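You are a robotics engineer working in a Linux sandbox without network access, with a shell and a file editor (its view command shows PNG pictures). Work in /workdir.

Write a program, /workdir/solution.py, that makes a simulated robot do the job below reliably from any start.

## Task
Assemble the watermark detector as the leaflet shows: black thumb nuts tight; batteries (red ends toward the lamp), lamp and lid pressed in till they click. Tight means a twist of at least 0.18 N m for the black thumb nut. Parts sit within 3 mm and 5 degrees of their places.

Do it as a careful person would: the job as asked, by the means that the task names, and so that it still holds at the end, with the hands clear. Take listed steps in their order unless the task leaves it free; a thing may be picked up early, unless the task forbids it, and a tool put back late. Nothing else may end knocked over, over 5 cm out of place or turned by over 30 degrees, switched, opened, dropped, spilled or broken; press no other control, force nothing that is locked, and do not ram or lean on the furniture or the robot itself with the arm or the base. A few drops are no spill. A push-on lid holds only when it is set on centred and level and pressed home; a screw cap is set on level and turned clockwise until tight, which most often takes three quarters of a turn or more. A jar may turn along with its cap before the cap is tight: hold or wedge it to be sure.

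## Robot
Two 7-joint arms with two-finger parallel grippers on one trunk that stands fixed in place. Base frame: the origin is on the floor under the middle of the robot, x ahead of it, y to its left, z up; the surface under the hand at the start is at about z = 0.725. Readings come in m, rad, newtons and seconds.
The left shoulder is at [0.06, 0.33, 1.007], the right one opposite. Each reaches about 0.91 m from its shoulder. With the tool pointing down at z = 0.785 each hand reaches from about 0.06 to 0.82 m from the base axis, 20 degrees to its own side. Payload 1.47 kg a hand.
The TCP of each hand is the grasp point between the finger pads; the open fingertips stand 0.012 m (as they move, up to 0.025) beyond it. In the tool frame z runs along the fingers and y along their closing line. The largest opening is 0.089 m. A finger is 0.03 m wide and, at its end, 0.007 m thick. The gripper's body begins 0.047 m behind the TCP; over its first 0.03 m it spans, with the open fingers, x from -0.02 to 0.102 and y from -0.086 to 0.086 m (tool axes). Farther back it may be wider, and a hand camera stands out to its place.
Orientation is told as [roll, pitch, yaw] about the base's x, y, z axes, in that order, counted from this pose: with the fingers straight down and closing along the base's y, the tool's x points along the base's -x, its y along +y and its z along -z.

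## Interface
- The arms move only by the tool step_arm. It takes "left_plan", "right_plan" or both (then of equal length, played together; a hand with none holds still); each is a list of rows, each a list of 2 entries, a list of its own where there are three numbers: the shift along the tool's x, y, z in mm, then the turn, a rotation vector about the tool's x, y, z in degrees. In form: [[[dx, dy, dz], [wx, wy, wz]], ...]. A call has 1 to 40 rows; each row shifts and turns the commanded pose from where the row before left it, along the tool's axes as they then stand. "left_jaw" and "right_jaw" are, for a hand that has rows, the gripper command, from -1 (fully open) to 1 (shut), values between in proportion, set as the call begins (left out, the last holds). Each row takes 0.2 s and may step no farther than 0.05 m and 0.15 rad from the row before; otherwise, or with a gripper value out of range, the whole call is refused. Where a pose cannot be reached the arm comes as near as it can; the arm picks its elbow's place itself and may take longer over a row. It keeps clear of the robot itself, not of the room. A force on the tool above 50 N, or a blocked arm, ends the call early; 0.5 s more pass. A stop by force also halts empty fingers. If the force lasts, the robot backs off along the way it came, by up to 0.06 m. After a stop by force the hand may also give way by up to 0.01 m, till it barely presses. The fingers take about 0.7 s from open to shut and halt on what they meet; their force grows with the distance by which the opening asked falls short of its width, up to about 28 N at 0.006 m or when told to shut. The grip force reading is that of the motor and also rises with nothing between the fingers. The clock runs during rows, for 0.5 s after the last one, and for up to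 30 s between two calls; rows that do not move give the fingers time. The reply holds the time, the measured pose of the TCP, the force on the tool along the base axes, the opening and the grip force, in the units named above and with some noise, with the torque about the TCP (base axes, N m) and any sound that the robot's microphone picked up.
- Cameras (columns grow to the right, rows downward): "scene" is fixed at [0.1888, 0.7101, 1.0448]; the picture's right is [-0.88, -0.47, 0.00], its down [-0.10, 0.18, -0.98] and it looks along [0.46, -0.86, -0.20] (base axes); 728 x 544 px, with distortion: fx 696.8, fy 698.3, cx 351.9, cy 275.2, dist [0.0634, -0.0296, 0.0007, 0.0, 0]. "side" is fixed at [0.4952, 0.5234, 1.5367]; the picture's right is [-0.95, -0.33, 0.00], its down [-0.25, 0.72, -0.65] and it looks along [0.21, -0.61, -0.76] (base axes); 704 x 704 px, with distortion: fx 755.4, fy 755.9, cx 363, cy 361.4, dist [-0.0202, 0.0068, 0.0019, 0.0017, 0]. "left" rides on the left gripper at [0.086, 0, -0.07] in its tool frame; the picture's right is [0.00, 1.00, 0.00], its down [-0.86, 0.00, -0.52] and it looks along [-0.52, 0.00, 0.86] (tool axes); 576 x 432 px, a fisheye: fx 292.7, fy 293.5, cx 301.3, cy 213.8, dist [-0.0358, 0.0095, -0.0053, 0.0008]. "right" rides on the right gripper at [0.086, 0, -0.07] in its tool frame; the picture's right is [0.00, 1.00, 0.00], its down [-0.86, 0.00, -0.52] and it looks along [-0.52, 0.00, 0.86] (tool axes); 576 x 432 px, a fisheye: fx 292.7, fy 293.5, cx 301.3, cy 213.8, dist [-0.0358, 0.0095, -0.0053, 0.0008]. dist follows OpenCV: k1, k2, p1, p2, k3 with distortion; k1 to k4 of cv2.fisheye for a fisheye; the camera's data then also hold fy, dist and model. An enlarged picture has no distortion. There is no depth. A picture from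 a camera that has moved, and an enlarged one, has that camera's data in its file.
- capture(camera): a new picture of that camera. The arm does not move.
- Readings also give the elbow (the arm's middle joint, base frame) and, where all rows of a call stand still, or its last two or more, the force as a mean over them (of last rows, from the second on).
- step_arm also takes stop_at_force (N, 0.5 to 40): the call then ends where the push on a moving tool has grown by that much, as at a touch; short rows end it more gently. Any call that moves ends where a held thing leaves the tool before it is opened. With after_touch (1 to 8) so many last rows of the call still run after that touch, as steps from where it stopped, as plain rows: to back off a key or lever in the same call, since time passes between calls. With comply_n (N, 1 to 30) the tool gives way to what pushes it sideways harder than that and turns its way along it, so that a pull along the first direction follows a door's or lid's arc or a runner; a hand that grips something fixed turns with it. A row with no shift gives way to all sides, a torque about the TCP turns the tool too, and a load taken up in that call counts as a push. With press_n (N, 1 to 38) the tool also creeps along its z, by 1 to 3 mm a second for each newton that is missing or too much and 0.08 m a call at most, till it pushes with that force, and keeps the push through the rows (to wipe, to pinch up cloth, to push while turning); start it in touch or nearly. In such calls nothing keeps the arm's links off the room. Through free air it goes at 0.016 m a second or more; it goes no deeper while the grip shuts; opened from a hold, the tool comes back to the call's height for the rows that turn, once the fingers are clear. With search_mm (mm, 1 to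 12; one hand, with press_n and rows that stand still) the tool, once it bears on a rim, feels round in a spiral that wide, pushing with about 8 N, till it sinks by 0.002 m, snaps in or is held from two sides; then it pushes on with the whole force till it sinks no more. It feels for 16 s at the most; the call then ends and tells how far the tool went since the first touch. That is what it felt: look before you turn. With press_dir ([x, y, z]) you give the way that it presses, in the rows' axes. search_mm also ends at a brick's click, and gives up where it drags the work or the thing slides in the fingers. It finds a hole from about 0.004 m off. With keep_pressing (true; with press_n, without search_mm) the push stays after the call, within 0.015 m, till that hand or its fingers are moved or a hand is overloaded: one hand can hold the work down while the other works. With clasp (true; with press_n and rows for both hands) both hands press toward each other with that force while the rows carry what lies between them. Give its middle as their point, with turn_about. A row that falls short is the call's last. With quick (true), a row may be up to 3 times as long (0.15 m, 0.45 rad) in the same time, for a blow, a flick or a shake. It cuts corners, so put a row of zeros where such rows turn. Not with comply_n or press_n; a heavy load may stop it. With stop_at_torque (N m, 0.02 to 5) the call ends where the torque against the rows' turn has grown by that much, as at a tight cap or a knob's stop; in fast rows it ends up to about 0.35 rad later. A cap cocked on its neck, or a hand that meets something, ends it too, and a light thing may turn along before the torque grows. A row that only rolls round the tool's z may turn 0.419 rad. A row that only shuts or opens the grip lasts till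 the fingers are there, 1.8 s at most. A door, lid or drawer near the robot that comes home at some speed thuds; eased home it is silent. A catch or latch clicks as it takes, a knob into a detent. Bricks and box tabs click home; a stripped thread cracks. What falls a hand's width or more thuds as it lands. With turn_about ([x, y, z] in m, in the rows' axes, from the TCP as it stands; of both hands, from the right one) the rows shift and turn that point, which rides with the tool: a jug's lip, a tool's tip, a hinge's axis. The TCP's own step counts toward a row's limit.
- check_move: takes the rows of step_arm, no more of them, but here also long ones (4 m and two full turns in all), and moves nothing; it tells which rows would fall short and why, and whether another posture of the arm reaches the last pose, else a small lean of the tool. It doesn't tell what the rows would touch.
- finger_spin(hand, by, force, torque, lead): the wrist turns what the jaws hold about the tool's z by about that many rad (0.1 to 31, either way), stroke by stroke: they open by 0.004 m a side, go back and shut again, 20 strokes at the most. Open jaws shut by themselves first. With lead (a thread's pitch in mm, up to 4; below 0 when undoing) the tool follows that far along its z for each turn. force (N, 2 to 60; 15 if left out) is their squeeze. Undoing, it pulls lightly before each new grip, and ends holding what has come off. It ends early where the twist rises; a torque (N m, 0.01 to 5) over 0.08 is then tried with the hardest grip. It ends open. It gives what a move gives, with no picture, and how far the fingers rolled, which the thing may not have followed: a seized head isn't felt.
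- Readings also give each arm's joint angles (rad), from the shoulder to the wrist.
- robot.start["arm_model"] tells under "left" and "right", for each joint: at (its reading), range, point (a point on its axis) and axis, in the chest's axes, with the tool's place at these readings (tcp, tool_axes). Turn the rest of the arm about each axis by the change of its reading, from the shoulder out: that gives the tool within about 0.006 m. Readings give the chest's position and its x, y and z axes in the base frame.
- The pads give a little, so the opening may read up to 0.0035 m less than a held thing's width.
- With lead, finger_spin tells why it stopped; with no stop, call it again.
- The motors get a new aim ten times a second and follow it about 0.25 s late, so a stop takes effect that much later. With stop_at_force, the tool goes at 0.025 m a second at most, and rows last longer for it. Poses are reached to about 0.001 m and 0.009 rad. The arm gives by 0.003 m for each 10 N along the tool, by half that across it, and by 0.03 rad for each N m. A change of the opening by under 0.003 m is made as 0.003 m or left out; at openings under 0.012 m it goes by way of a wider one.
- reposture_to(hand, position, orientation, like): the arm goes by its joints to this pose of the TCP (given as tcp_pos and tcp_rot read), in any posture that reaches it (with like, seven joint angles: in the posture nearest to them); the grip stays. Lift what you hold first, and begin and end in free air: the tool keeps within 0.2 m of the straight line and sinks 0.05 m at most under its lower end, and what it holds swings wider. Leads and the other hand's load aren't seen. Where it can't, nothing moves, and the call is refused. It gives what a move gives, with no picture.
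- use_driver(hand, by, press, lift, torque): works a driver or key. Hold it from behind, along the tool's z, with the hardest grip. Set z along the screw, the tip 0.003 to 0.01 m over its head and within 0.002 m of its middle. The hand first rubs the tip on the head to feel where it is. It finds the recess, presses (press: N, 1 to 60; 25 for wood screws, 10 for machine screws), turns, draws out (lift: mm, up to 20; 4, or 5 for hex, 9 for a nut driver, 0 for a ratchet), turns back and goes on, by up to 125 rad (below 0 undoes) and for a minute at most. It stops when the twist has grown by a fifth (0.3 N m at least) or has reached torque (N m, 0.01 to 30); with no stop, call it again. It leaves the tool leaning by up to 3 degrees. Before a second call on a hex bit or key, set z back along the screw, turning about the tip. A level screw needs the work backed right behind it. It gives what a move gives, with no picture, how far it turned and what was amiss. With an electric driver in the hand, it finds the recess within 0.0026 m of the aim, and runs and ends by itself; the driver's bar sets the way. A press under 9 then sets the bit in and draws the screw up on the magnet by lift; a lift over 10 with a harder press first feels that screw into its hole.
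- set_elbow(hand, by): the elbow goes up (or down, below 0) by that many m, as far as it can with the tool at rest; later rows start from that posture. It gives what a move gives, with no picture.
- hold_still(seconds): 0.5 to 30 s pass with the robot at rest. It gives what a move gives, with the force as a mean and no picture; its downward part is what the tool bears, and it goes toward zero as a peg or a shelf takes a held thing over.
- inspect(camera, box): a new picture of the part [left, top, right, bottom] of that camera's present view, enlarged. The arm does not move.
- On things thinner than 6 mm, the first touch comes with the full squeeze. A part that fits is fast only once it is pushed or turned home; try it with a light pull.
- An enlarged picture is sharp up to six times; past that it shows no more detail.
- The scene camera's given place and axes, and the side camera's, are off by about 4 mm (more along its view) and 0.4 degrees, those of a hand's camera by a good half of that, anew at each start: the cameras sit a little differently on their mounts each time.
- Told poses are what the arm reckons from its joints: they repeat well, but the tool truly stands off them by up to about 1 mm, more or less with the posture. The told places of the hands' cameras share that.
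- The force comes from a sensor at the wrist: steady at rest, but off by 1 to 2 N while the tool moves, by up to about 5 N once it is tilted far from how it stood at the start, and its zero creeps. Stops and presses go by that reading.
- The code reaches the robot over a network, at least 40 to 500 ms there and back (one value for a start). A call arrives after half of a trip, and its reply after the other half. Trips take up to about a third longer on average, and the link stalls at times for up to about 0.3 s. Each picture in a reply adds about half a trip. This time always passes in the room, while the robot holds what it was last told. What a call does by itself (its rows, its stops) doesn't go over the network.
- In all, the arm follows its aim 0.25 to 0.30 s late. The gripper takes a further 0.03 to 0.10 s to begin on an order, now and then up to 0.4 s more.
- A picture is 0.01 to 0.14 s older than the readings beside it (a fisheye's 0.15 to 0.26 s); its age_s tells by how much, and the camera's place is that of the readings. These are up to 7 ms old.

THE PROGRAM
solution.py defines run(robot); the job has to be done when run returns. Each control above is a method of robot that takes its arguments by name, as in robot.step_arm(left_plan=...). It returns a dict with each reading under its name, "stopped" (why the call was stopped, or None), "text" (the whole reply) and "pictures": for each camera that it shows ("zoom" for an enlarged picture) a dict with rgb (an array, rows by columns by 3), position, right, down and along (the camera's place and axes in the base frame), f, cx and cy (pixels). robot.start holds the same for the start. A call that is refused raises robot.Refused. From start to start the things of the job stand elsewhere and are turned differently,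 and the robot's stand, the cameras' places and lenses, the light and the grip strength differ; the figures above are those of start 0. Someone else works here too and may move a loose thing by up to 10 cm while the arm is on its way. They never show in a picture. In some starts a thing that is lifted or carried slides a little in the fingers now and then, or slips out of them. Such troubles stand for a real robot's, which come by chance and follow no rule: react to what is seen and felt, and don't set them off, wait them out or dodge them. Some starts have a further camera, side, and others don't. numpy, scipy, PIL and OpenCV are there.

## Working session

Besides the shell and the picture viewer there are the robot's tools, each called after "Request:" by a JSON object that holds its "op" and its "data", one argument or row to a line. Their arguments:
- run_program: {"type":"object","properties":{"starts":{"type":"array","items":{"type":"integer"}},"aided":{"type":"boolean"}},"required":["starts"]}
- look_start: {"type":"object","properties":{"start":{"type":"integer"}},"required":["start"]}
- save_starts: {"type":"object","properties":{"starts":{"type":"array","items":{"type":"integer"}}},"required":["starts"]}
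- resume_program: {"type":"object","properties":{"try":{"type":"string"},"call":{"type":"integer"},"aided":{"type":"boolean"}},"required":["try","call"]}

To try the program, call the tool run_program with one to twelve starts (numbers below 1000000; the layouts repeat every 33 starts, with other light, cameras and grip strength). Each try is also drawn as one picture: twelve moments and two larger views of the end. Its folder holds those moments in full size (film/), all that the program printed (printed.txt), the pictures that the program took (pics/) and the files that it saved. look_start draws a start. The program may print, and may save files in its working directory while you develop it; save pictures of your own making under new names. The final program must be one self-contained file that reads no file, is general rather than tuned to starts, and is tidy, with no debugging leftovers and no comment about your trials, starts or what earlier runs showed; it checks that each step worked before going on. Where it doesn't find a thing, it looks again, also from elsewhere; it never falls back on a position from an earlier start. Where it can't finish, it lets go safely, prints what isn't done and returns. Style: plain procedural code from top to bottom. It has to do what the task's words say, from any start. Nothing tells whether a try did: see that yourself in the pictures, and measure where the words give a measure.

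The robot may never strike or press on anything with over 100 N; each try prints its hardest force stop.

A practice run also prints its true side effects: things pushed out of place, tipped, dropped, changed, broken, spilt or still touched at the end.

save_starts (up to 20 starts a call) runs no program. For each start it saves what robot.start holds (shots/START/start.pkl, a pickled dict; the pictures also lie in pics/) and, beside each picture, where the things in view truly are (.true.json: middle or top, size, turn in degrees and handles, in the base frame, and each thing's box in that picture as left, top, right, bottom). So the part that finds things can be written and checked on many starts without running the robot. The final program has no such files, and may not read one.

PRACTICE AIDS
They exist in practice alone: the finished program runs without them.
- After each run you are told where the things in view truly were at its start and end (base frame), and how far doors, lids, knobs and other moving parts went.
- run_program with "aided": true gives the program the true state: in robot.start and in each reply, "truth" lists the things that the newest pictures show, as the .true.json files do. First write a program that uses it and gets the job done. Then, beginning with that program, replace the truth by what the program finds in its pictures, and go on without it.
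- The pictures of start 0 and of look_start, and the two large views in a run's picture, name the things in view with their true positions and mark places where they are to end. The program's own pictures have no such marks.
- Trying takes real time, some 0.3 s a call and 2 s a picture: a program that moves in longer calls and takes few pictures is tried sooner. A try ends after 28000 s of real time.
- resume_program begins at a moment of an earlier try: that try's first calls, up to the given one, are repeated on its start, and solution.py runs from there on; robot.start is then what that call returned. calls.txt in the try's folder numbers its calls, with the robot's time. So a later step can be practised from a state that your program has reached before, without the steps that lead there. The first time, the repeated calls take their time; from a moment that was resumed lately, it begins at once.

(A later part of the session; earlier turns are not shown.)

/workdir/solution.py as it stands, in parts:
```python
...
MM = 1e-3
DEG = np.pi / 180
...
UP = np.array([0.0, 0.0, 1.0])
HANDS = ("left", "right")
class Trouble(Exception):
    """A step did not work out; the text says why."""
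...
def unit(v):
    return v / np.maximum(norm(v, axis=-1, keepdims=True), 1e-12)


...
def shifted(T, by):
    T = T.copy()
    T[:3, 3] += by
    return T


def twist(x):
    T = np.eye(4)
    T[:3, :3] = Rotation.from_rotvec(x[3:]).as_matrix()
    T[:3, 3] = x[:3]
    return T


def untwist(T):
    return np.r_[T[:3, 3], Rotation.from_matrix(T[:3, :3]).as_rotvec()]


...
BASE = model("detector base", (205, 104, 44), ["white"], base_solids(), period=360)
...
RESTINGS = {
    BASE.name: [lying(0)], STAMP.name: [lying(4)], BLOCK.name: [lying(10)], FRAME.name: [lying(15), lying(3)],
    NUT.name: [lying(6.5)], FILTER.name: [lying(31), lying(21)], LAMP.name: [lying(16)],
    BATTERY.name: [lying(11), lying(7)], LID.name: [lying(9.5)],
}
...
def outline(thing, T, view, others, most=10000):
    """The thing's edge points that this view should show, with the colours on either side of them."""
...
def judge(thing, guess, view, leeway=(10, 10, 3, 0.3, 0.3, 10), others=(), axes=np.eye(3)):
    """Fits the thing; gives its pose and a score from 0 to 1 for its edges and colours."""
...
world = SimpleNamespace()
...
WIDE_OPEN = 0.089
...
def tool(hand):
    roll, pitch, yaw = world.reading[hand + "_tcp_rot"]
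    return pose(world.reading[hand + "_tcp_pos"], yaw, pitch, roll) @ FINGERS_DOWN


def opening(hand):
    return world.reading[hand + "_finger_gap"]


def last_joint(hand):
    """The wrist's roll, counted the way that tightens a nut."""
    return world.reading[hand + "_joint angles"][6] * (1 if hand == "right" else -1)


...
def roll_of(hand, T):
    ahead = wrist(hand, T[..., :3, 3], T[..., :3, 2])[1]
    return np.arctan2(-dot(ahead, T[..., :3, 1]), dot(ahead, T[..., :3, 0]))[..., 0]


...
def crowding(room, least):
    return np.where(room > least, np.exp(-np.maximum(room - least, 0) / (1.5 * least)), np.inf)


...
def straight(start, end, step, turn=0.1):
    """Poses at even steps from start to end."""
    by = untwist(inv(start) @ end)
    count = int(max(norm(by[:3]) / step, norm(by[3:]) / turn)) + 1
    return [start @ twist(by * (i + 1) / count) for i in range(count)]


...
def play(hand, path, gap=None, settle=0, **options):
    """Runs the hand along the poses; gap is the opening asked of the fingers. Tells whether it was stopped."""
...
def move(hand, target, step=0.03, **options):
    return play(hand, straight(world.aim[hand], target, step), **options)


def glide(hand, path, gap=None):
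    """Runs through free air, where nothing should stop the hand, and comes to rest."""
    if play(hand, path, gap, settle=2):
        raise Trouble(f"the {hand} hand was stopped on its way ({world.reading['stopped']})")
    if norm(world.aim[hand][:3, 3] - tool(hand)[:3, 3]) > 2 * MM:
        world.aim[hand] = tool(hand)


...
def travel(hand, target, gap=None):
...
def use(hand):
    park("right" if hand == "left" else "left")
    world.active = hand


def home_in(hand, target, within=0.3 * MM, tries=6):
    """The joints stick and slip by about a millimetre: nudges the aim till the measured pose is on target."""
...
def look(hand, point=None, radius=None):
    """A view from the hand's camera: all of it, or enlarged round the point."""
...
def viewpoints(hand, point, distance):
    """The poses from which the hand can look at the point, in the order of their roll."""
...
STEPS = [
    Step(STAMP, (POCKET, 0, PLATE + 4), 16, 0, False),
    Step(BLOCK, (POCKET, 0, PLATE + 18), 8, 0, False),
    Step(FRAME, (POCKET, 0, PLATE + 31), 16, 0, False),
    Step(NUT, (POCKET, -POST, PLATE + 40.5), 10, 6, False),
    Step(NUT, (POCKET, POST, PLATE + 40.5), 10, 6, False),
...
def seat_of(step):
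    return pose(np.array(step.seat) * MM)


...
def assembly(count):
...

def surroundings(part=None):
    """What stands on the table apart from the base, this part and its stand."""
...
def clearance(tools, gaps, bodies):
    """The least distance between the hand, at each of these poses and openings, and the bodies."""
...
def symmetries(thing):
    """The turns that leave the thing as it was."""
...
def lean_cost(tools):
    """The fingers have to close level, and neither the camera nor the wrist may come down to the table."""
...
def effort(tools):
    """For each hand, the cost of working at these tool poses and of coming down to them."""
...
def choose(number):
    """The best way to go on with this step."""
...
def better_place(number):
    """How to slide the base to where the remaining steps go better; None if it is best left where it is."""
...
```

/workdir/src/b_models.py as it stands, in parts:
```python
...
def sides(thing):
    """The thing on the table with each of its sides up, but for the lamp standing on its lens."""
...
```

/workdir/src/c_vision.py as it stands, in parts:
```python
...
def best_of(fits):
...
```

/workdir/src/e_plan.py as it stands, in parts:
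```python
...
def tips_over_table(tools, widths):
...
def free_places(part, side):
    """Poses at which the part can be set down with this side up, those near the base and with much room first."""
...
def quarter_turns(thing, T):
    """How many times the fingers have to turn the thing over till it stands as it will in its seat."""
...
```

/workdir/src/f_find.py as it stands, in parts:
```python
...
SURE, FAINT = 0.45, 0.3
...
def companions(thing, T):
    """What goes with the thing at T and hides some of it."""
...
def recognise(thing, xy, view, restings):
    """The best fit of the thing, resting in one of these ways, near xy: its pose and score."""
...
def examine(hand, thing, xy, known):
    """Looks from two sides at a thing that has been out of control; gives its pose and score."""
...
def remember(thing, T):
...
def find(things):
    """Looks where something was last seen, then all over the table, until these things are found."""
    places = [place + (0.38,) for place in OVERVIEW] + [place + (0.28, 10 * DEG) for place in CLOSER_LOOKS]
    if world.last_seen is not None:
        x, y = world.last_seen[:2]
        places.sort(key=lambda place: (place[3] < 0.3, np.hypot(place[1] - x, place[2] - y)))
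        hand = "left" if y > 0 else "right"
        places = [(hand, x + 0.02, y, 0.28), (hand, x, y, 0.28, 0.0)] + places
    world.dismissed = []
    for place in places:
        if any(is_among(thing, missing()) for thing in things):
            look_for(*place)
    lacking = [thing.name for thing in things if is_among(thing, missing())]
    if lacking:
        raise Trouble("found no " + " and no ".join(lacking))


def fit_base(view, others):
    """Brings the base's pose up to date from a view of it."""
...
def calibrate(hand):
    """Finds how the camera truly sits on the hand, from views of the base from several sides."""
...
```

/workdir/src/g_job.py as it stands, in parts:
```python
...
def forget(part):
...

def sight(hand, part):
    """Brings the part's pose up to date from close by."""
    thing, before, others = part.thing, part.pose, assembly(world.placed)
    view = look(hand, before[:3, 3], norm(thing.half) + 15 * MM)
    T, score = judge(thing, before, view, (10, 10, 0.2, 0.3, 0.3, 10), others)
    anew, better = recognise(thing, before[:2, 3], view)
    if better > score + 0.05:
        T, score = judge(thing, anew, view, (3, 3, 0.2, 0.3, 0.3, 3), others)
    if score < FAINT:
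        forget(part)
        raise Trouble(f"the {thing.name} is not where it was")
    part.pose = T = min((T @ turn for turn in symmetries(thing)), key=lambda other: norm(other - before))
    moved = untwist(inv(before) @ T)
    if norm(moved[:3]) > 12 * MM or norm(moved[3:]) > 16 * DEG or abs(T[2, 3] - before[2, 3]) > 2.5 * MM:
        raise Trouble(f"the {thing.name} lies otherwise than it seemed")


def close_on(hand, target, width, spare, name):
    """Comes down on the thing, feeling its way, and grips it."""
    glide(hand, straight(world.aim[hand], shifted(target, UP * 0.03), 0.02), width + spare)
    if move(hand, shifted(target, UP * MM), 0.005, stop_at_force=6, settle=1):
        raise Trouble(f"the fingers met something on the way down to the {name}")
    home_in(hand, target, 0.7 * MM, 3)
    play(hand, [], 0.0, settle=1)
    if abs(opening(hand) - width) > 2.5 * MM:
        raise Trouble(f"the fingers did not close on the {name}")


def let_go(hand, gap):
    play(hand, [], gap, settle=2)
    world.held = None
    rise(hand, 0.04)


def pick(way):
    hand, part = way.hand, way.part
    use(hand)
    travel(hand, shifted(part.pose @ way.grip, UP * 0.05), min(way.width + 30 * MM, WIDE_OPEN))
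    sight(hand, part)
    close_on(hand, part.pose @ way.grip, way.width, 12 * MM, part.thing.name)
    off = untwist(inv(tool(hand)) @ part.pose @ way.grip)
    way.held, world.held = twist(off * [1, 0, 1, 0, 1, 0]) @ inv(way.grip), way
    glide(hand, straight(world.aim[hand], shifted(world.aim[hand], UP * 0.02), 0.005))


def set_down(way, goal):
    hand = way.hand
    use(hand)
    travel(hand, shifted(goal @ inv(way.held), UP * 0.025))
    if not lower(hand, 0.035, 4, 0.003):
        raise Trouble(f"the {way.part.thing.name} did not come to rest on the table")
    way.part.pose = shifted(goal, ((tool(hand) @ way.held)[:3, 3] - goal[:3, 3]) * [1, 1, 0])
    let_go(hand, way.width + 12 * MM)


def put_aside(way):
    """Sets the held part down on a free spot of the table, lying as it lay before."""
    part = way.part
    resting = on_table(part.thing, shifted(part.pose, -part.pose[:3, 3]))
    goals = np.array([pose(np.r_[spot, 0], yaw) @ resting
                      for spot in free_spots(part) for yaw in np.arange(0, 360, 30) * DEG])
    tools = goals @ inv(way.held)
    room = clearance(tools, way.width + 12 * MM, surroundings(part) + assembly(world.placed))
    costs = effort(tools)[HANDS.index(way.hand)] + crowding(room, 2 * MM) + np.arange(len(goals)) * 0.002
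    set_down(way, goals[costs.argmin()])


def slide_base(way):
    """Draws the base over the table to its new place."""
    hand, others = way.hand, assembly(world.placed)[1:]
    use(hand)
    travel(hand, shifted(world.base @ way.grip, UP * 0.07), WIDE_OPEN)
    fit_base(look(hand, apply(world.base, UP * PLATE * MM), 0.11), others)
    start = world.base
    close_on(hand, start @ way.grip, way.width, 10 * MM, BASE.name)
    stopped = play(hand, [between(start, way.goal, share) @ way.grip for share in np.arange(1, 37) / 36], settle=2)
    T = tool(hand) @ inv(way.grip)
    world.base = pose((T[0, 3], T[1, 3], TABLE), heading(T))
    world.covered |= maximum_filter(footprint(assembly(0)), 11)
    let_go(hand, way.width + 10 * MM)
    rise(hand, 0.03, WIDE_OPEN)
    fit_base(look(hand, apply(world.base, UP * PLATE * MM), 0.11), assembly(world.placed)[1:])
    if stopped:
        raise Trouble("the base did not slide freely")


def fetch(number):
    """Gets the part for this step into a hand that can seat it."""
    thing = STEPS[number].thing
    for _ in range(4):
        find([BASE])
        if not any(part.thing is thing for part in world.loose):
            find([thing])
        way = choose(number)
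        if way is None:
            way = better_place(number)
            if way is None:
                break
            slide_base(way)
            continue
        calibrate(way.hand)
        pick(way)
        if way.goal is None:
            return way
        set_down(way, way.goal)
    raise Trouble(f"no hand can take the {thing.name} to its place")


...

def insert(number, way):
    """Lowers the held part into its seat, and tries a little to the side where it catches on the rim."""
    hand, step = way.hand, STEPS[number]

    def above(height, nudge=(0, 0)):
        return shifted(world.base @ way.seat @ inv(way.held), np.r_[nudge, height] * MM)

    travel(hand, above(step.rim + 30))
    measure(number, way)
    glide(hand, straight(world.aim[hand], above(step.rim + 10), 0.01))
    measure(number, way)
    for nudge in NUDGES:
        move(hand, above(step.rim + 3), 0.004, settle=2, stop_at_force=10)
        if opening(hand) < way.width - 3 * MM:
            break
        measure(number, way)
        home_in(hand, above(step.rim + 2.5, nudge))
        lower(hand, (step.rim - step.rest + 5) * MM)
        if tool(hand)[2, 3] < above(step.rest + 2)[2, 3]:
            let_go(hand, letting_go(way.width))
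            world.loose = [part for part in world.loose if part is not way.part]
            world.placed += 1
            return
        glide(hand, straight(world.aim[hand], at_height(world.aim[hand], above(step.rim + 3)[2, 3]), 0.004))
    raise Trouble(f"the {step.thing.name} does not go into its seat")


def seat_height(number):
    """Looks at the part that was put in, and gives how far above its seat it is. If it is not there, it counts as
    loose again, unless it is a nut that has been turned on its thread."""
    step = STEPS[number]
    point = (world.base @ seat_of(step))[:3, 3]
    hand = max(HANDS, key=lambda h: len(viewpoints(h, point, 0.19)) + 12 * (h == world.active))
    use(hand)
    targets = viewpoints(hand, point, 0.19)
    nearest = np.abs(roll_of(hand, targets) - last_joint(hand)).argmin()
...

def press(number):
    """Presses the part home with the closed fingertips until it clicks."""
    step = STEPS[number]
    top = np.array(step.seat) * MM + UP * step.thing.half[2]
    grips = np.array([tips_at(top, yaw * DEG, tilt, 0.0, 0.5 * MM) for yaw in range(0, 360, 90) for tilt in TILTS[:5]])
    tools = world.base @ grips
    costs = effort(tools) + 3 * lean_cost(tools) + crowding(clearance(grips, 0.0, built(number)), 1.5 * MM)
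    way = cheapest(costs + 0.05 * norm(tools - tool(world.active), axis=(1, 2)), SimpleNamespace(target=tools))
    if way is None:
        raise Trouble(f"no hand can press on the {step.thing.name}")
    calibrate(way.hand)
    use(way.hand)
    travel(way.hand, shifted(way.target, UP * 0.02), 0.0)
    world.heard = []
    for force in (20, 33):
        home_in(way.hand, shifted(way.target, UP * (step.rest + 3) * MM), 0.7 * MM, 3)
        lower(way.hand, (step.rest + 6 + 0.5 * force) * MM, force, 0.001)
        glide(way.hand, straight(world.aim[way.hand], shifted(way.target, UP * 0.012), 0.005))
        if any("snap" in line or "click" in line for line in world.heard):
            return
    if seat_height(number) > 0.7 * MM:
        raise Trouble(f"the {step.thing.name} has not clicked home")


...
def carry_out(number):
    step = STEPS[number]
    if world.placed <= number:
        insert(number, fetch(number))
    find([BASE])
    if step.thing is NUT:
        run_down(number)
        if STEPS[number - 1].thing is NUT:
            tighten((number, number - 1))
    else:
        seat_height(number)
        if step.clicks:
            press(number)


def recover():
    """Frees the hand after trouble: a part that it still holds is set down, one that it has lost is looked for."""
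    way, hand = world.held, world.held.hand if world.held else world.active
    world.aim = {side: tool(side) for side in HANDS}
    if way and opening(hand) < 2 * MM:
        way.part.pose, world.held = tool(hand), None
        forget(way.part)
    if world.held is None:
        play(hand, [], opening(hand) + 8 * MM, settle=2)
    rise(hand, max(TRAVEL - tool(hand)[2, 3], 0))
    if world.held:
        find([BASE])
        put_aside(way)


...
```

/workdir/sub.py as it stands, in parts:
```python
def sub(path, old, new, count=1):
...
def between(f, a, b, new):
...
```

```bash
cd /workdir; cat src/x_*.py; cat sub.py; cat t2.py; cat dv.py
```

```text
import pickle, time, traceback, builtins
np.set_printoptions(precision=2, suppress=True, linewidth=250)
SHOWN, LOGF, RESUME, STOP_AT, TROUBLES, LAST = [0], open("log.txt", "w"), None, None, [], {}


def log(*a):
    builtins.print(f"[{world.reading['clock']:.0f} #{world.robot.n}]", *[np.round(x, 4) if isinstance(x, float) else x for x in a], file=LOGF, flush=True)


def print(*a):
    log("PRINT", *a)
    builtins.print(f"[{world.reading['clock']:.0f} p{world.placed}]", *a)


def six(T):
    return untwist(T) * np.repeat([1000, 57.3], 3)


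def show(name, view, items, score, others=()):
    im = (255 * (view.rgb[..., ::-1] / 255) ** 0.7).astype(np.uint8).copy()
    for th, T in items:
        seen = outline(th, T, view, [o for o in others if o[0] is not th.solids or norm(o[1] - T) > 1e-6] + [view.hand])
        if seen.count < 3:
            continue
        _, _, off, found, px = find_edges(view, seen, 0.6 * MM)
        for a, o, f in zip(pixels(view, seen.place), off, found):
            cv2.circle(im, (int(a[0] * 16), int(a[1] * 16)), 16, (0, 255, 0) if f and abs(o) < max(.35 * MM, .8 * px) else (0, 0, 255), -1, cv2.LINE_AA, 4)
    SHOWN[0] += 1
    name = f"v{SHOWN[0]:03d}_{name}"
    cv2.putText(im, name, (4, 14), 0, 0.5, (0, 255, 255))
    cv2.imwrite(name + ".jpg", im)
    lens = dict(view.lens); lens["rgb"] = cv2.imencode(".png", lens["rgb"])[1]
    pickle.dump(dict(pic=lens, tool=view.tool, gap=2 * (view.hand[0][2].centre[1] * -1 - 0.0035), mount=inv(view.told) @ view.camera, tint=view.table,
                     items=[(th.name, T) for th, T in items], base=world.base, placed=world.placed), open(name + ".pkl", "wb"))
    return name


class Counting:
    def __init__(self, robot, n=0):
        self.r, self.n, self.start, self.Refused = robot, n, robot.start, robot.Refused

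    def __getattr__(self, name):
        def call(**kw):
            self.n += 1
            return getattr(self.r, name)(**kw)
        return call


ALL = {t.name: t for t in (BASE, STAMP, BLOCK, FRAME, NUT, FILTER, LAMP, BATTERY, LID)}


def freeze(x):
    if isinstance(x, Solid):
        return ("solid", tuple(x))
    if isinstance(x, SimpleNamespace):
        return ("thing", x.name) if hasattr(x, "edges") else ("ns", freeze(vars(x)))
    if isinstance(x, dict):
        return {k: freeze(v) for k, v in x.items()}
    if isinstance(x, list):
        return [freeze(v) for v in x]
    if isinstance(x, tuple):
        return ("tuple", [freeze(v) for v in x])
    return x


def thaw(x):
    if isinstance(x, dict):
        return {k: thaw(v) for k, v in x.items()}
    if isinstance(x, list):
        return [thaw(v) for v in x]
    if isinstance(x, tuple):
        k, v = x
        return Solid(*v) if k == "solid" else ALL[v] if k == "thing" else SimpleNamespace(**thaw(v)) if k == "ns" else tuple(thaw(v))
    return x



def checkpoint(name, **extra):
    d = {k: v for k, v in vars(world).items() if k not in ("robot", "seatings")}
    pickle.dump(freeze(dict(world=d, extra=extra, n=world.robot.n)), open(f"cp_{name}.pk", "wb"))
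    log("CHECKPOINT", name, "call", world.robot.n)


def restore(robot, path):
    d = thaw(pickle.load(open("/workdir/runs/" + path, "rb")))
    world.fastened = set()
    vars(world).update(d["world"])
    world.robot, world.seatings = Counting(robot, d["n"]), {}
    return SimpleNamespace(**d["extra"])


def state(hand):
    r = world.reading
    return f"tcp {np.array(r[hand + '_tcp_pos']) * 1000} F {r[hand + '_contact_force']} T {r[hand + '_torque']} gap {r[hand + '_finger_gap']} gf {r[hand + '_gripper_force']} j7 {last_joint(hand):.2f}"


def hook(name, before=None, after=None):
    f = globals()[name]

    def wrapped(*a, **k):
        if before:
            before(*a, **k)
        try:
            r = f(*a, **k)
        except Trouble:
            if after and name in ("sight", "measure", "seat_height", "fit_base", "calibrate"):
                after("FAILED", *a, **k)
            raise
        if after:
            after(r, *a, **k)
        return r
    globals()[name] = wrapped


def a_look(view, *a):
    LAST["view"], LAST["fits"], LAST["base"] = view, [], None
    if len(a) == 1:
        log("  wide", show("wide", view, [], 0))


def a_judge(r, thing, *a, **k):
    LAST["fits"].append((thing, r[0], r[1]))


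def best_fit(name, others=()):
    if not LAST["fits"]:
        return show(name, LAST["view"], [], 0)
    thing, T, score = max(LAST["fits"], key=lambda f: f[2])
    items = [(thing, T)] + ([(BASE, world.base)] if LAST["base"] is not None and world.base is not None else [])
    return f"{show(name, LAST['view'], items, score, list(others) + [(thing.solids, T)])} {thing.name} {np.array([f[2] for f in LAST['fits']])} at {T[:3, 3] * 1000} {heading(T) / DEG:.0f} base {LAST['base']}"


def a_fit(r, thing, *a, **k):
    if thing is BASE:
        LAST["base"] = round(float(r[1]), 2)


def near_assembly():
    return [] if world.base is None else assembly(world.placed)


def a_play(r, hand, path, gap=None, settle=0, **o):
    notes = [l for l in world.reading["text"].split("\n") if l and "joints allow" not in l and not l.startswith(("left_", "right_", "clock", "chest"))]
    if notes or ("stop_at_torque" in o and twist_felt(hand) > 0.06):
        log("    play", hand, len(path), o, state(hand), [n[:110] for n in notes])


def b_step(number):
    log("STEP", number, STEPS[number].thing.name)
    if number not in LAST:
        LAST[number] = 1
        checkpoint(str(number))
    if number == STOP_AT:
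        raise SystemExit


def a_way(w, *a):
    log("  way", w and (w.hand, round(w.cost, 2), "w", round(w.width * 1000), "grip", six(w.grip), "part", getattr(w, "part", None) and w.part.pose[:3, 3] * 1000, "goal", w.goal if w.goal is None else (w.goal[:2, 3] * 1000, round(heading(w.goal) / DEG))))


def a_measure(r, number, way):
    log("  measure", r or "", best_fit("measure", near_assembly()), "held", six(way.held @ way.grip), "base", world.base is not None and np.r_[world.base[:3, 3] * 1000, heading(world.base) / DEG])


def a_lower(r, hand, *a):
    w = world.held
    log("  lowered", r, a, state(hand), "" if not w or w.goal is not None or world.base is None else six(inv(world.base @ pose(w.seat[:3, 3])) @ tool(hand) @ w.held @ inv(w.seat) @ pose(w.seat[:3, 3])))


hook("look", after=a_look)
hook("judge", after=a_judge)
hook("fit", after=a_fit)
hook("play", after=a_play)
hook("recognise", before=lambda *a: LAST.update(n=len(LAST["fits"])), after=lambda r, *a: LAST["n"] or log("  recognise", best_fit("rec")))
hook("remember", after=lambda r, thing, T: log("  FOUND", thing.name, T[:3, 3] * 1000, round(heading(T) / DEG)))
hook("sight", after=lambda r, *a: log("  sight", r or "", best_fit("sight", near_assembly())))
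hook("carry_out", before=b_step)
hook("choose", after=a_way)
hook("better_place", after=a_way)
hook("measure", after=a_measure)
hook("lower", after=a_lower)
hook("close_on", after=lambda r, hand, *a: log("  closed", state(hand)))
hook("seat_height", after=lambda r, n: log("  seat_height", r if isinstance(r, str) else r * 1000, best_fit("seat", near_assembly()[:n + 1])))
hook("unwind", before=lambda hand: log("  UNWIND", world.reading[hand + "_joint angles"]), after=lambda r, hand: log("  unwound", world.reading[hand + "_joint angles"]))
hook("screw", after=lambda r, *a: log("  screwed", a, r))
hook("calibrate", after=lambda r, hand: log("  calibrated", r or "", hand, world.calibrated, six(world.mount[hand])))
hook("slide_base", after=lambda r, way: log("  slid", np.r_[world.base[:3, 3] * 1000, heading(world.base) / DEG], LAST["base"], show("slid", LAST["view"], [(BASE, world.base)], 0)))
hook("fit_base", after=lambda r, view, *a: r and log("  base lost", LAST["base"], show("lost", view, [], 0)))
ATTEMPTS = 4
real_run, real_begin = run, begin


def run(robot):
    global begin, prepare
    t0 = time.time()
    if RESUME:
        begin = lambda r: restore(robot, RESUME)
        first, real_carry = int(RESUME.split("_")[-1][:-3]), carry_out
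        prepare = lambda: None
        globals()["carry_out"] = lambda n: n >= first and real_carry(n)
    try:
        real_run(Counting(robot))
    except SystemExit:
        pass
    except Exception:
        print(traceback.format_exc()[-900:])
    log("real seconds", time.time() - t0)
def sub(path, old, new, count=1):
    path='/workdir/src/'+path if not path.startswith('/') else path
    s=open(path).read()
    assert old in s, (path, old)
    open(path,'w').write(s.replace(old,new,count))

def between(f, a, b, new):
    p='/workdir/src/'+f; s=open(p).read(); i=s.index(a); j=s.index(b,i+1) if b else len(s)
    open(p,'w').write(s[:i]+new+s[j:])
import sys,pickle,time,glob
exec(''.join(open(f).read() for f in sorted(glob.glob('/workdir/src/[a-f]_*.py'))))
from tab import truth
ALL={t.name:t for t in (BASE,STAMP,BLOCK,FRAME,NUT,FILTER,LAMP,BATTERY,LID)}
def setup(s):
    d=pickle.load(open(f'shots/{s}/start.pkl','rb')); cache=getattr(world,'seatings',{}); begin(SimpleNamespace(start=d)); world.seatings=cache
    for f in glob.glob(f'runs/020_start{s+33}/survey.pkl'):
        for v in pickle.load(open(f,'rb')): note_table(make_view(v['pic'],v['tool'],0.0888,np.eye(4),v['tint']))
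    for t in truth(s):
        if t['name'] in ALL: remember(ALL[t['name']],pose((*t['centre'][:2],0),t['yaw']*DEG)@RESTINGS[t['name']][0])
    note_table(make_view(d['pictures']['left'],tool('left'),0.0888,np.eye(4)))
def picture():
    im=np.stack([world.bare*120,(room_map(surroundings()+assembly(0))>0)*200,world.paper*150],-1).astype(np.uint8)
    for j,x in enumerate(world.leaflets):
        if x<1.09: im[int((x-MAP_LOW[0])/MAP_STEP),j]=255
    im[footprint(assembly(0))]=(255,0,255)
    return im[::-1,::-1]
if __name__=='__main__':
  ims=[]
  for s in map(int,sys.argv[1:]):
    setup(s); t0=time.time(); o=f'{s} {outlook(0,world.base[None])[0]:.1f}'
    for _ in range(2):
        w=better_place(0)
        if not w: break
        o+=f' SLIDE {w.hand[0]}{w.cost:.1f} {np.round((w.goal-world.base)[:2,3]*1000)} {wrap(heading(w.goal)-heading(world.base))/DEG:.0f}'; world.base=w.goal
    ims.append(picture()); o+=f' {time.time()-t0:.0f}s'
    for n,step in enumerate(STEPS):
        w=choose(n)
        o+=' '+step.thing.name.split()[-1][:2]+':'+('--' if w is None else f'{w.hand[0] if w.goal is None else w.hand[0].upper()}{w.cost:.1f}')
        if w: world.loose[:]=[p for p in world.loose if p is not w.part]
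    print(o,f'{time.time()-t0:.0f}s',flush=True)
  print([len(v.cost) for v in world.seatings.values()])
  while len(ims)%6: ims.append(ims[0]*0)
  cv2.imwrite('/tmp/m.png',np.vstack([np.hstack(ims[i:i+6]) for i in range(0,len(ims),6)]))
import glob,pickle,json,time,sys
exec(''.join(open(f).read() for f in sorted(glob.glob('/workdir/src/[a-g]_*.py'))))
np.set_printoptions(precision=2, suppress=True, linewidth=250)
ALL={t.name:t for t in (BASE,STAMP,BLOCK,FRAME,NUT,FILTER,LAMP,BATTERY,LID)}
def load(f):
    d=pickle.load(open(f,'rb')); pic=dict(d['pic']); pic['rgb']=cv2.imdecode(pic['rgb'],1)
    v=make_view(pic,d['tool'],d['gap'],d['mount'],d['tint']); d['items']=[(ALL[n],T) for n,T in d['items']]
    return v,SimpleNamespace(**d)
def six(T): return untwist(T)*np.repeat([1000,57.3],3)
def draw(view,items,others=[],gamma=0.7):
    im=(255*(view.rgb[...,::-1]/255)**gamma).astype(np.uint8).copy()
    for th,T in items:
        seen=outline(th,T,view,[o for o in others if o[0] is not th.solids]+[view.hand])
        if seen.count<3: continue
        _,_,off,found,px=find_edges(view,seen,0.6*MM)
        for a,o,f in zip(pixels(view,seen.place),off,found): cv2.circle(im,(int(a[0]*16),int(a[1]*16)),16,(0,255,0) if f and abs(o)<max(.35*MM,.8*px) else (0,0,255),-1,cv2.LINE_AA,4)
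    return im
def montage(ims,cols,out='/tmp/m.png',sc=1):
    H=max(i.shape[0] for i in ims);W=max(i.shape[1] for i in ims)
    M=np.zeros(((len(ims)+cols-1)//cols*H,cols*W,3),np.uint8)
    for k,i in enumerate(ims): M[k//cols*H:k//cols*H+i.shape[0],k%cols*W:k%cols*W+i.shape[1]]=i
    cv2.imwrite(out,cv2.resize(M,None,fx=sc,fy=sc,interpolation=cv2.INTER_AREA))
```

```bash
cd /workdir; cat > /tmp/p.py <<'EOF'
import sys; sys.path.insert(0,'/workdir')
from sub import sub, between
between('g_job.py','def sight(','def close_on(','''def sight(hand, part):
    """Brings the part's pose up to date from close by."""
    thing, before = part.thing, part.pose
    others = assembly(world.placed) + companions(thing, before)
    restings = [shifted(before, before[:3, 3] * [-1, -1, 0])] if thing.name in world.handled else RESTINGS[thing.name]
    view = look(hand, before[:3, 3], norm(thing.half) + 15 * MM)
    T, score = judge(thing, before, [view], (10, 10, 0.2, 0.3, 0.3, 10), others)
    anew, better = recognise(thing, before[:2, 3], view, restings)
    if better > score + 0.05:
        T, score = judge(thing, anew, [view], (3, 3, 0.2, 0.3, 0.3, 3), others)
    if score < FAINT:
        forget(part)
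        raise Trouble(f"the {thing.name} is not where it was")
    part.pose = T = min((T @ turn for turn in symmetries(thing)), key=lambda other: norm(other - before))
    moved = untwist(inv(before) @ T)
    if norm(moved[:3]) > 12 * MM or norm(moved[3:]) > 16 * DEG or abs(T[2, 3] - before[2, 3]) > 2.5 * MM:
        raise Trouble(f"the {thing.name} lies otherwise than it seemed")


''')
between('g_job.py','def close_on(','def let_go(','''def close_on(hand, target, width, spare, name):
    """Comes down on the thing, feeling its way, and grips it."""
    up = unit(UP - target[2, 1] * target[:3, 1])
    glide(hand, straight(world.aim[hand], shifted(target, up * 0.03), 0.02), width + spare)
    if move(hand, shifted(target, up * MM), 0.005, stop_at_force=6, settle=1):
        raise Trouble(f"the fingers met something on the way down to the {name}")
    home_in(hand, target, 0.7 * MM, 3)
    play(hand, [], 0.0, settle=1)
    if abs(opening(hand) - width) > 2.5 * MM:
        raise Trouble(f"the fingers did not close on the {name}")


''')
between('g_job.py','def pick(','def set_down(','''def pick(way):
    """Grips the part and lifts it. One that the fingers keep missing is looked for anew."""
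    hand, part = way.hand, way.part
    if part.misses >= 2:
        forget(part)
        raise Trouble(f"the {part.thing.name} can't be gripped as it seems to lie")
    use(hand)
    travel(hand, shifted(part.pose @ way.grip, UP * 0.05), min(way.width + 30 * MM, WIDE_OPEN))
    sight(hand, part)
    part.misses += 1
    world.handled.add(part.thing.name)
    close_on(hand, part.pose @ way.grip, way.width, 12 * MM, part.thing.name)
    off = untwist(inv(tool(hand)) @ part.pose @ way.grip)
    way.held = way.gripped = twist(off * [1, 0, 1, 0, 1, 0]) @ inv(way.grip)
    world.held, part.misses = way, 0
    glide(hand, straight(world.aim[hand], shifted(world.aim[hand], UP * 0.02), 0.005))


''')
between('g_job.py','def put_aside(','def slide_base(','''def put_aside(way):
    """Sets the held part down on a free spot of the table, as nearly upright as the hand can."""
    part = way.part
    goals = np.array([free_places(part, side) for side in sides(part.thing)])
    costs = np.array([10 * quarter_turns(part.thing, side) + np.arange(goals.shape[1]) * 0.002 for side in goals[:, 0]])
    goals, tools = goals.reshape(-1, 4, 4), goals.reshape(-1, 4, 4) @ inv(way.held)
    costs = costs.ravel() + lean_cost(tools) - 3 * np.minimum(tips_over_table(tools, way.width) / MM, 0)
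    room = clearance(tools, way.width + 12 * MM, surroundings(part) + assembly(world.placed))
    costs += effort(tools)[HANDS.index(way.hand)] + crowding(room, 2 * MM)
    if not np.isfinite(costs).any():
        raise Trouble(f"there is no place to set the {part.thing.name} down")
    set_down(way, goals[costs.argmin()])


''')
between('g_job.py','def fetch(','def insert(','''def in_seat(number, T):
    """Whether the part at T lies in its seat, pressed home or not."""
    step = STEPS[number]
    offs = [untwist(inv(world.base @ seat_of(step)) @ T @ turn) for turn in symmetries(step.thing)]
    off = min(offs, key=lambda off: norm(off[3:]))
    return (norm(off[:2]) < 2 * MM and abs(off[2]) < (step.rest + 2.5) * MM
            and norm(off[3:5]) < (5 + step.rest) * DEG and abs(off[5]) < 16 * DEG)


def count_in(part):
    world.loose = [other for other in world.loose if other is not part]
    world.handled.discard(part.thing.name)
    world.placed += 1


def bring(number):
    """Gets the part for this step into its seat."""
    thing = STEPS[number].thing
    for _ in range(6):
        find([BASE])
        if not any(part.thing is thing for part in world.loose):
            find([thing])
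        for part in world.loose:
            if part.thing is thing and in_seat(number, part.pose):
                return count_in(part)
        way = choose(number)
        if way is None:
            way = better_place(number)
            if way is None:
                break
            slide_base(way)
            continue
        calibrate(way.hand)
        pick(way)
        if way.goal is None:
            return insert(number, way)
        set_down(way, way.goal)
    raise Trouble(f"no hand can take the {thing.name} to its place")


def measure(number, way):
    """Sees the held part and the base in one picture; the part may have slid in the fingers."""
    hand, thing, others = way.hand, way.part.thing, assembly(number)
    T, axes = tool(hand) @ way.held, tool(hand)[:3, :3]
    view = look(hand, (T[:3, 3] + (world.base @ way.seat)[:3, 3]) / 2, 0.065)
    fit_base(view, others[1:] + [(thing.solids, T)])
    T, score = judge(thing, T, [view], (2, 1, 0.3, 0.5, 1, 0.5), others, axes)
    slid, better = best_of(judge(thing, shifted(tool(hand) @ way.gripped, axes[:, 2] * dz * MM), [view],
                                 (1.5, 1, 4, 0.5, 6, 0.5), others, axes) for dz in (-4, 0, 4, 8))
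    if max(score, better) > 0.05:
        way.held = inv(tool(hand)) @ (slid if better > max(1.12 * score, score + 0.03) else T)


''')
sub('g_job.py','''    travel(hand, above(step.rim + 30))
''','''    world.heard = []
    travel(hand, above(step.rim + 30))
''')
sub('g_job.py','''            world.loose = [part for part in world.loose if part is not way.part]
            world.placed += 1
            return
''','''            return count_in(way.part)
''')
between('g_job.py','def seat_height(','def press(','''def telling_viewpoints(hand, thing, T, others):
    """The poses from which the hand sees much of the thing's outline, the nearest first."""
    targets, lens = viewpoints(hand, T[:3, 3], 0.19), world.lens[hand]
    cameras = [SimpleNamespace(lens=lens, rgb=lens["rgb"], camera=at @ world.camera_in_tool[hand]) for at in targets]
    counts = np.array([outline(thing, T, camera, others).count for camera in cameras])
    return sorted((at for at, count in zip(targets, counts) if count >= 0.7 * counts.max()),
                  key=lambda at: abs(roll_of(hand, at) - last_joint(hand)))


def seat_height(number):
    """Looks at the part that was put in last, and gives how far above its seat it is. If it is not there, it counts as
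    loose again, unless it is a nut that has been turned on its thread."""
    step, thing, point = STEPS[number], STEPS[number].thing, (world.base @ seat_of(STEPS[number]))[:3, 3]
    hand = max(HANDS, key=lambda h: len(viewpoints(h, point, 0.19)) + 12 * (h == world.active))
    use(hand)
    targets = telling_viewpoints(hand, thing, world.base @ seat_of(step), assembly(number))
    for target in targets[::1 + len(targets) // 3]:
        travel(hand, target, WIDE_OPEN)
        view = look(hand, point, 0.075)
        fit_base(view, assembly(number + 1)[1:])
        seat = world.base @ seat_of(step)
        T, score = best_of(judge(thing, shifted(seat, UP * dz * MM), [view], (0.3, 0.3, 3, 2, 2, 1), assembly(number))
                           for dz in np.arange(0, step.rest + 3.1, 3))
        if score > SURE and in_seat(number, T):
            return T[2, 3] - point[2]
    T, score = examine(hand, thing, point[:2], surroundings() + assembly(number))
    if score > FAINT and in_seat(number, T):
        return T[2, 3] - point[2]
    if number not in world.fastened:
        world.placed, world.last_seen = number, point
        world.handled.add(thing.name)
        if score > SURE:
            remember(thing, T)
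    raise Trouble(f"the {thing.name} does not sit in its place")


''')
sub('g_job.py','''    world.heard = []
    for force in (20, 33):''','''    for force in (20, 33):''')
sub('g_job.py','''        insert(number, fetch(number))
''','''        bring(number)
''')
sub('g_job.py','''    world.aim = {side: tool(side) for side in HANDS}
    if way and''','''    world.aim = {side: tool(side) for side in HANDS}
    play(hand, [], settle=4)
    if way and''')
sub('f_find.py','''    if lacking:
        raise''','''    if lacking:
        world.handled |= set(lacking) - {BASE.name}
        raise''')
EOF
python3 /tmp/p.py; ./build.sh final; python3 -m pyflakes solution.py 2>/dev/null | head; awk 'length>120{print FILENAME": "FNR}' src/[a-g]*; cat t14.py; cat /tmp/e.py | head -50
```

```text
src/e_plan.py: 166
src/f_find.py: 71
import re,glob,sys
for f in sorted(glob.glob(sys.argv[1])):
    out=[]
    for l in open(f):
        l=re.sub(r'np.float64|array','',l)
        m=re.search(r'#(\d+)\]\s+measure\s+(v\d+)_measure (.*?) \[(.*?)\] at .* held \[(.*?)\]',l)
        if m:
            h=[float(x) for x in m.group(5).split()]; sc=[float(x) for x in m.group(4).split()]
            if abs(h[2])>1.8 or abs(h[0])>2.2 or abs(h[4])>2.5: out.append(f"   #{m.group(1)} {m.group(2)} {m.group(3)[:14]:14} s0 {sc[0]:.2f} max {max(sc):.2f} x {h[0]:.1f} z {h[2]:.1f} ry {h[4]:.1f}")
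    print(f); print('\n'.join(out))

def run(robot):
    restore(robot, "026_start7/cp_9.pk")
    world.reading = robot.start
    world.aim = {h: tool(h) for h in HANDS}
    world.placed, world.loose = 10, []
    try:
        log("h", seat_height(9))
        press(9)
        log("h", seat_height(9))
        press(9)
    except Exception:
        print(traceback.format_exc()[-900:])
```

```bash
cd /workdir; nproc; (for g in "0 1 2 3 4 5 6 7 8" "9 10 11 12 13 14 15 16" "17 18 19 20 21 22 23 24" "25 26 27 28 29 30 31 32"; do OMP_NUM_THREADS=1 python3 t2.py $g > "/tmp/t2_${g%% *}.txt" 2>&1 & done; wait); cat /tmp/t2_0.txt /tmp/t2_9.txt /tmp/t2_17.txt /tmp/t2_25.txt | cut -c1-220
```

```text
2
0 inf SLIDE r0.7 [-80.   0.] 30 11s pl:r0.9 bl:r0.6 fr:r0.6 nu:l0.1 nu:r0.2 sl:l3.2 pl:l0.1 ba:l1.2 ba:l1.1 li:l0.5 12s
1 inf SLIDE r0.7 [-60. -20.] 0 11s pl:r0.8 bl:r0.4 fr:r0.4 nu:R3.6 nu:-- sl:l4.2 pl:l0.4 ba:l0.3 ba:l0.8 li:l0.1 20s
2 12.7 SLIDE l0.0 [-40.   0.] 0 4s pl:l0.7 bl:r0.5 fr:r0.7 nu:r0.5 nu:r0.4 sl:l3.2 pl:l0.1 ba:l0.3 ba:l2.6 li:l0.3 5s
3 4.7 1s pl:r1.0 bl:r0.6 fr:r0.6 nu:l0.5 nu:r0.2 sl:l0.6 pl:l0.1 ba:l0.5 ba:l1.0 li:l0.5 2s
4 5.9 1s pl:r0.8 bl:r0.4 fr:r0.4 nu:r0.6 nu:R3.6 sl:l0.2 pl:l0.1 ba:l0.3 ba:l0.6 li:l0.1 2s
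5 3.3 0s pl:r0.8 bl:r0.4 fr:r0.6 nu:r0.2 nu:r0.2 sl:l0.5 pl:l0.2 ba:l0.3 ba:l0.8 li:l0.4 1s
6 7.8 0s pl:l1.0 bl:r1.2 fr:r1.1 nu:l0.4 nu:R4.4 sl:l0.2 pl:l0.1 ba:l0.3 ba:l0.8 li:l0.1 3s
7 4.2 1s pl:r0.8 bl:r0.5 fr:r0.4 nu:r0.2 nu:r1.0 sl:l1.0 pl:l0.1 ba:l0.3 ba:l0.8 li:l0.1 1s
8 inf SLIDE r0.4 [-60.   0.] 0 2s pl:r1.2 bl:r0.6 fr:r1.0 nu:r0.2 nu:r1.2 sl:l4.0 pl:l0.1 ba:l0.4 ba:l0.6 li:l0.2 4s
[16, 112, 112, 432, 432, 960, 46, 603, 440, 102, 960, 432, 432, 102]
9 inf SLIDE r0.4 [-100.   40.] 15 17s pl:r0.8 bl:r0.4 fr:r0.7 nu:r0.2 nu:r0.2 sl:l1.0 pl:l0.1 ba:l3.5 ba:l5.3 li:l0.5 21s
10 11.9 SLIDE l0.0 [ -0. -40.] 15 6s pl:l1.1 bl:r0.9 fr:r0.9 nu:r0.7 nu:L3.4 sl:l1.8 pl:l0.1 ba:l0.3 ba:l0.8 li:l0.1 9s
11 12.1 SLIDE l0.2 [-0. 20.] 60 3s pl:r0.8 bl:r0.5 fr:r0.4 nu:r0.2 nu:r0.2 sl:r4.5 pl:l0.6 ba:l0.3 ba:l0.8 li:l0.1 9s
12 17.7 SLIDE l0.0 [-80. -20.] -90 4s pl:r0.8 bl:r0.4 fr:r1.6 nu:r0.2 nu:r0.3 sl:l0.5 pl:l0.1 ba:l0.3 ba:L8.5 li:l0.1 7s
13 6.6 0s pl:r0.8 bl:r0.4 fr:r1.0 nu:r0.2 nu:r0.5 sl:l0.4 pl:l3.2 ba:l0.3 ba:l0.7 li:l0.1 1s
14 7.1 0s pl:r0.8 bl:r0.4 fr:r1.0 nu:r0.2 nu:r0.2 sl:l0.2 pl:L5.5 ba:l0.8 ba:l0.9 li:l0.5 1s
15 11.5 SLIDE r0.2 [-20.  20.] 90 2s pl:r0.8 bl:r0.5 fr:r0.6 nu:r0.2 nu:r0.2 sl:l0.5 pl:l0.2 ba:l0.3 ba:l1.1 li:l0.1 2s
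16 7.8 0s pl:r0.8 bl:r0.5 fr:r0.5 nu:r0.3 nu:r0.2 sl:l1.5 pl:l0.3 ba:l0.8 ba:-- li:l0.4 1s
[16, 112, 112, 432, 432, 960, 46, 599, 438, 102, 436, 102, 960, 0, 4]
17 11.5 SLIDE l0.0 [-40. -80.] 0 10s pl:r0.8 bl:r0.5 fr:r0.5 nu:l0.0 nu:r0.2 sl:l0.7 pl:l0.1 ba:l1.1 ba:l1.1 li:l0.7 10s
18 7.3 1s pl:l1.1 bl:r1.0 fr:r2.1 nu:r0.7 nu:l0.8 sl:l0.2 pl:l0.1 ba:l0.5 ba:l1.0 li:l0.2 1s
19 13.3 SLIDE l0.2 [-40.  40.] -15 9s pl:r0.8 bl:r0.4 fr:r0.7 nu:R3.6 nu:L4.1 sl:l0.2 pl:l1.6 ba:l0.3 ba:l0.6 li:l0.1 15s
20 14.7 SLIDE l0.0 [  -0. -100.] 15 3s pl:R4.2 bl:r1.1 fr:r1.3 nu:l0.0 nu:r1.0 sl:l2.4 pl:l0.1 ba:l0.3 ba:l0.6 li:l0.1 5s
21 7.1 1s pl:r0.8 bl:r0.4 fr:r0.4 nu:r0.2 nu:r1.2 sl:l0.6 pl:L5.4 ba:l0.3 ba:l0.9 li:l0.1 2s
22 7.7 1s pl:r0.8 bl:r0.4 fr:r0.4 nu:r0.2 nu:r0.2 sl:r0.4 pl:L3.5 ba:l1.6 ba:l1.5 li:r0.3 2s
23 6.3 0s pl:r0.8 bl:r0.5 fr:r1.0 nu:r0.4 nu:r0.2 sl:r2.0 pl:l0.4 ba:l0.4 ba:l1.1 li:r1.0 1s
24 6.2 1s pl:r1.2 bl:r0.8 fr:l0.4 nu:l0.4 nu:r0.8 sl:l0.2 pl:l0.1 ba:l1.2 ba:l1.5 li:l0.5 1s
[16, 112, 112, 432, 432, 960, 46, 601, 438, 102, 0, 0, 0, 0, 102]
25 4.7 6s pl:r0.8 bl:r0.6 fr:r1.0 nu:r0.2 nu:r0.8 sl:l0.7 pl:l0.6 ba:l0.3 ba:l0.9 li:l0.1 6s
26 5.1 1s pl:r0.8 bl:r0.4 fr:r0.4 nu:r0.2 nu:r0.3 sl:l0.5 pl:r0.5 ba:l0.9 ba:l1.8 li:l0.7 2s
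27 14.4 SLIDE r0.2 [-0.  0.] 60 8s pl:r0.8 bl:r0.4 fr:r1.0 nu:r0.2 nu:r1.3 sl:r4.5 pl:r0.4 ba:l0.8 ba:l0.8 li:r0.5 15s
28 7.3 1s pl:r1.0 bl:r0.6 fr:r0.7 nu:r0.7 nu:R3.6 sl:l0.4 pl:l0.1 ba:l0.3 ba:l0.8 li:l0.5 3s
29 10.1 SLIDE l0.2 [-40.  80.] -30 6s pl:r0.8 bl:r0.4 fr:r0.4 nu:r1.0 nu:r0.3 sl:l1.3 pl:l0.1 ba:l1.0 ba:l1.1 li:r0.3 7s
30 inf SLIDE r0.8 [-60.  20.] 0 4s pl:r0.8 bl:r0.5 fr:r1.0 nu:r0.2 nu:r0.3 sl:l1.6 pl:l0.1 ba:l0.3 ba:l0.8 li:l0.7 4s
31 15.7 SLIDE l0.0 [ -0. -20.] 45 4s pl:r1.0 bl:r0.6 fr:r1.4 nu:l0.5 nu:r0.5 sl:l0.2 pl:l0.1 ba:l0.4 ba:L8.7 li:l0.1 8s
32 4.3 1s pl:r1.1 bl:r0.7 fr:r1.0 nu:l0.4 nu:r0.4 sl:l0.2 pl:l0.1 ba:l0.3 ba:l0.7 li:l0.2 1s
[16, 112, 112, 432, 432, 960, 46, 603, 440, 102, 960, 436, 0, 4, 432]
```

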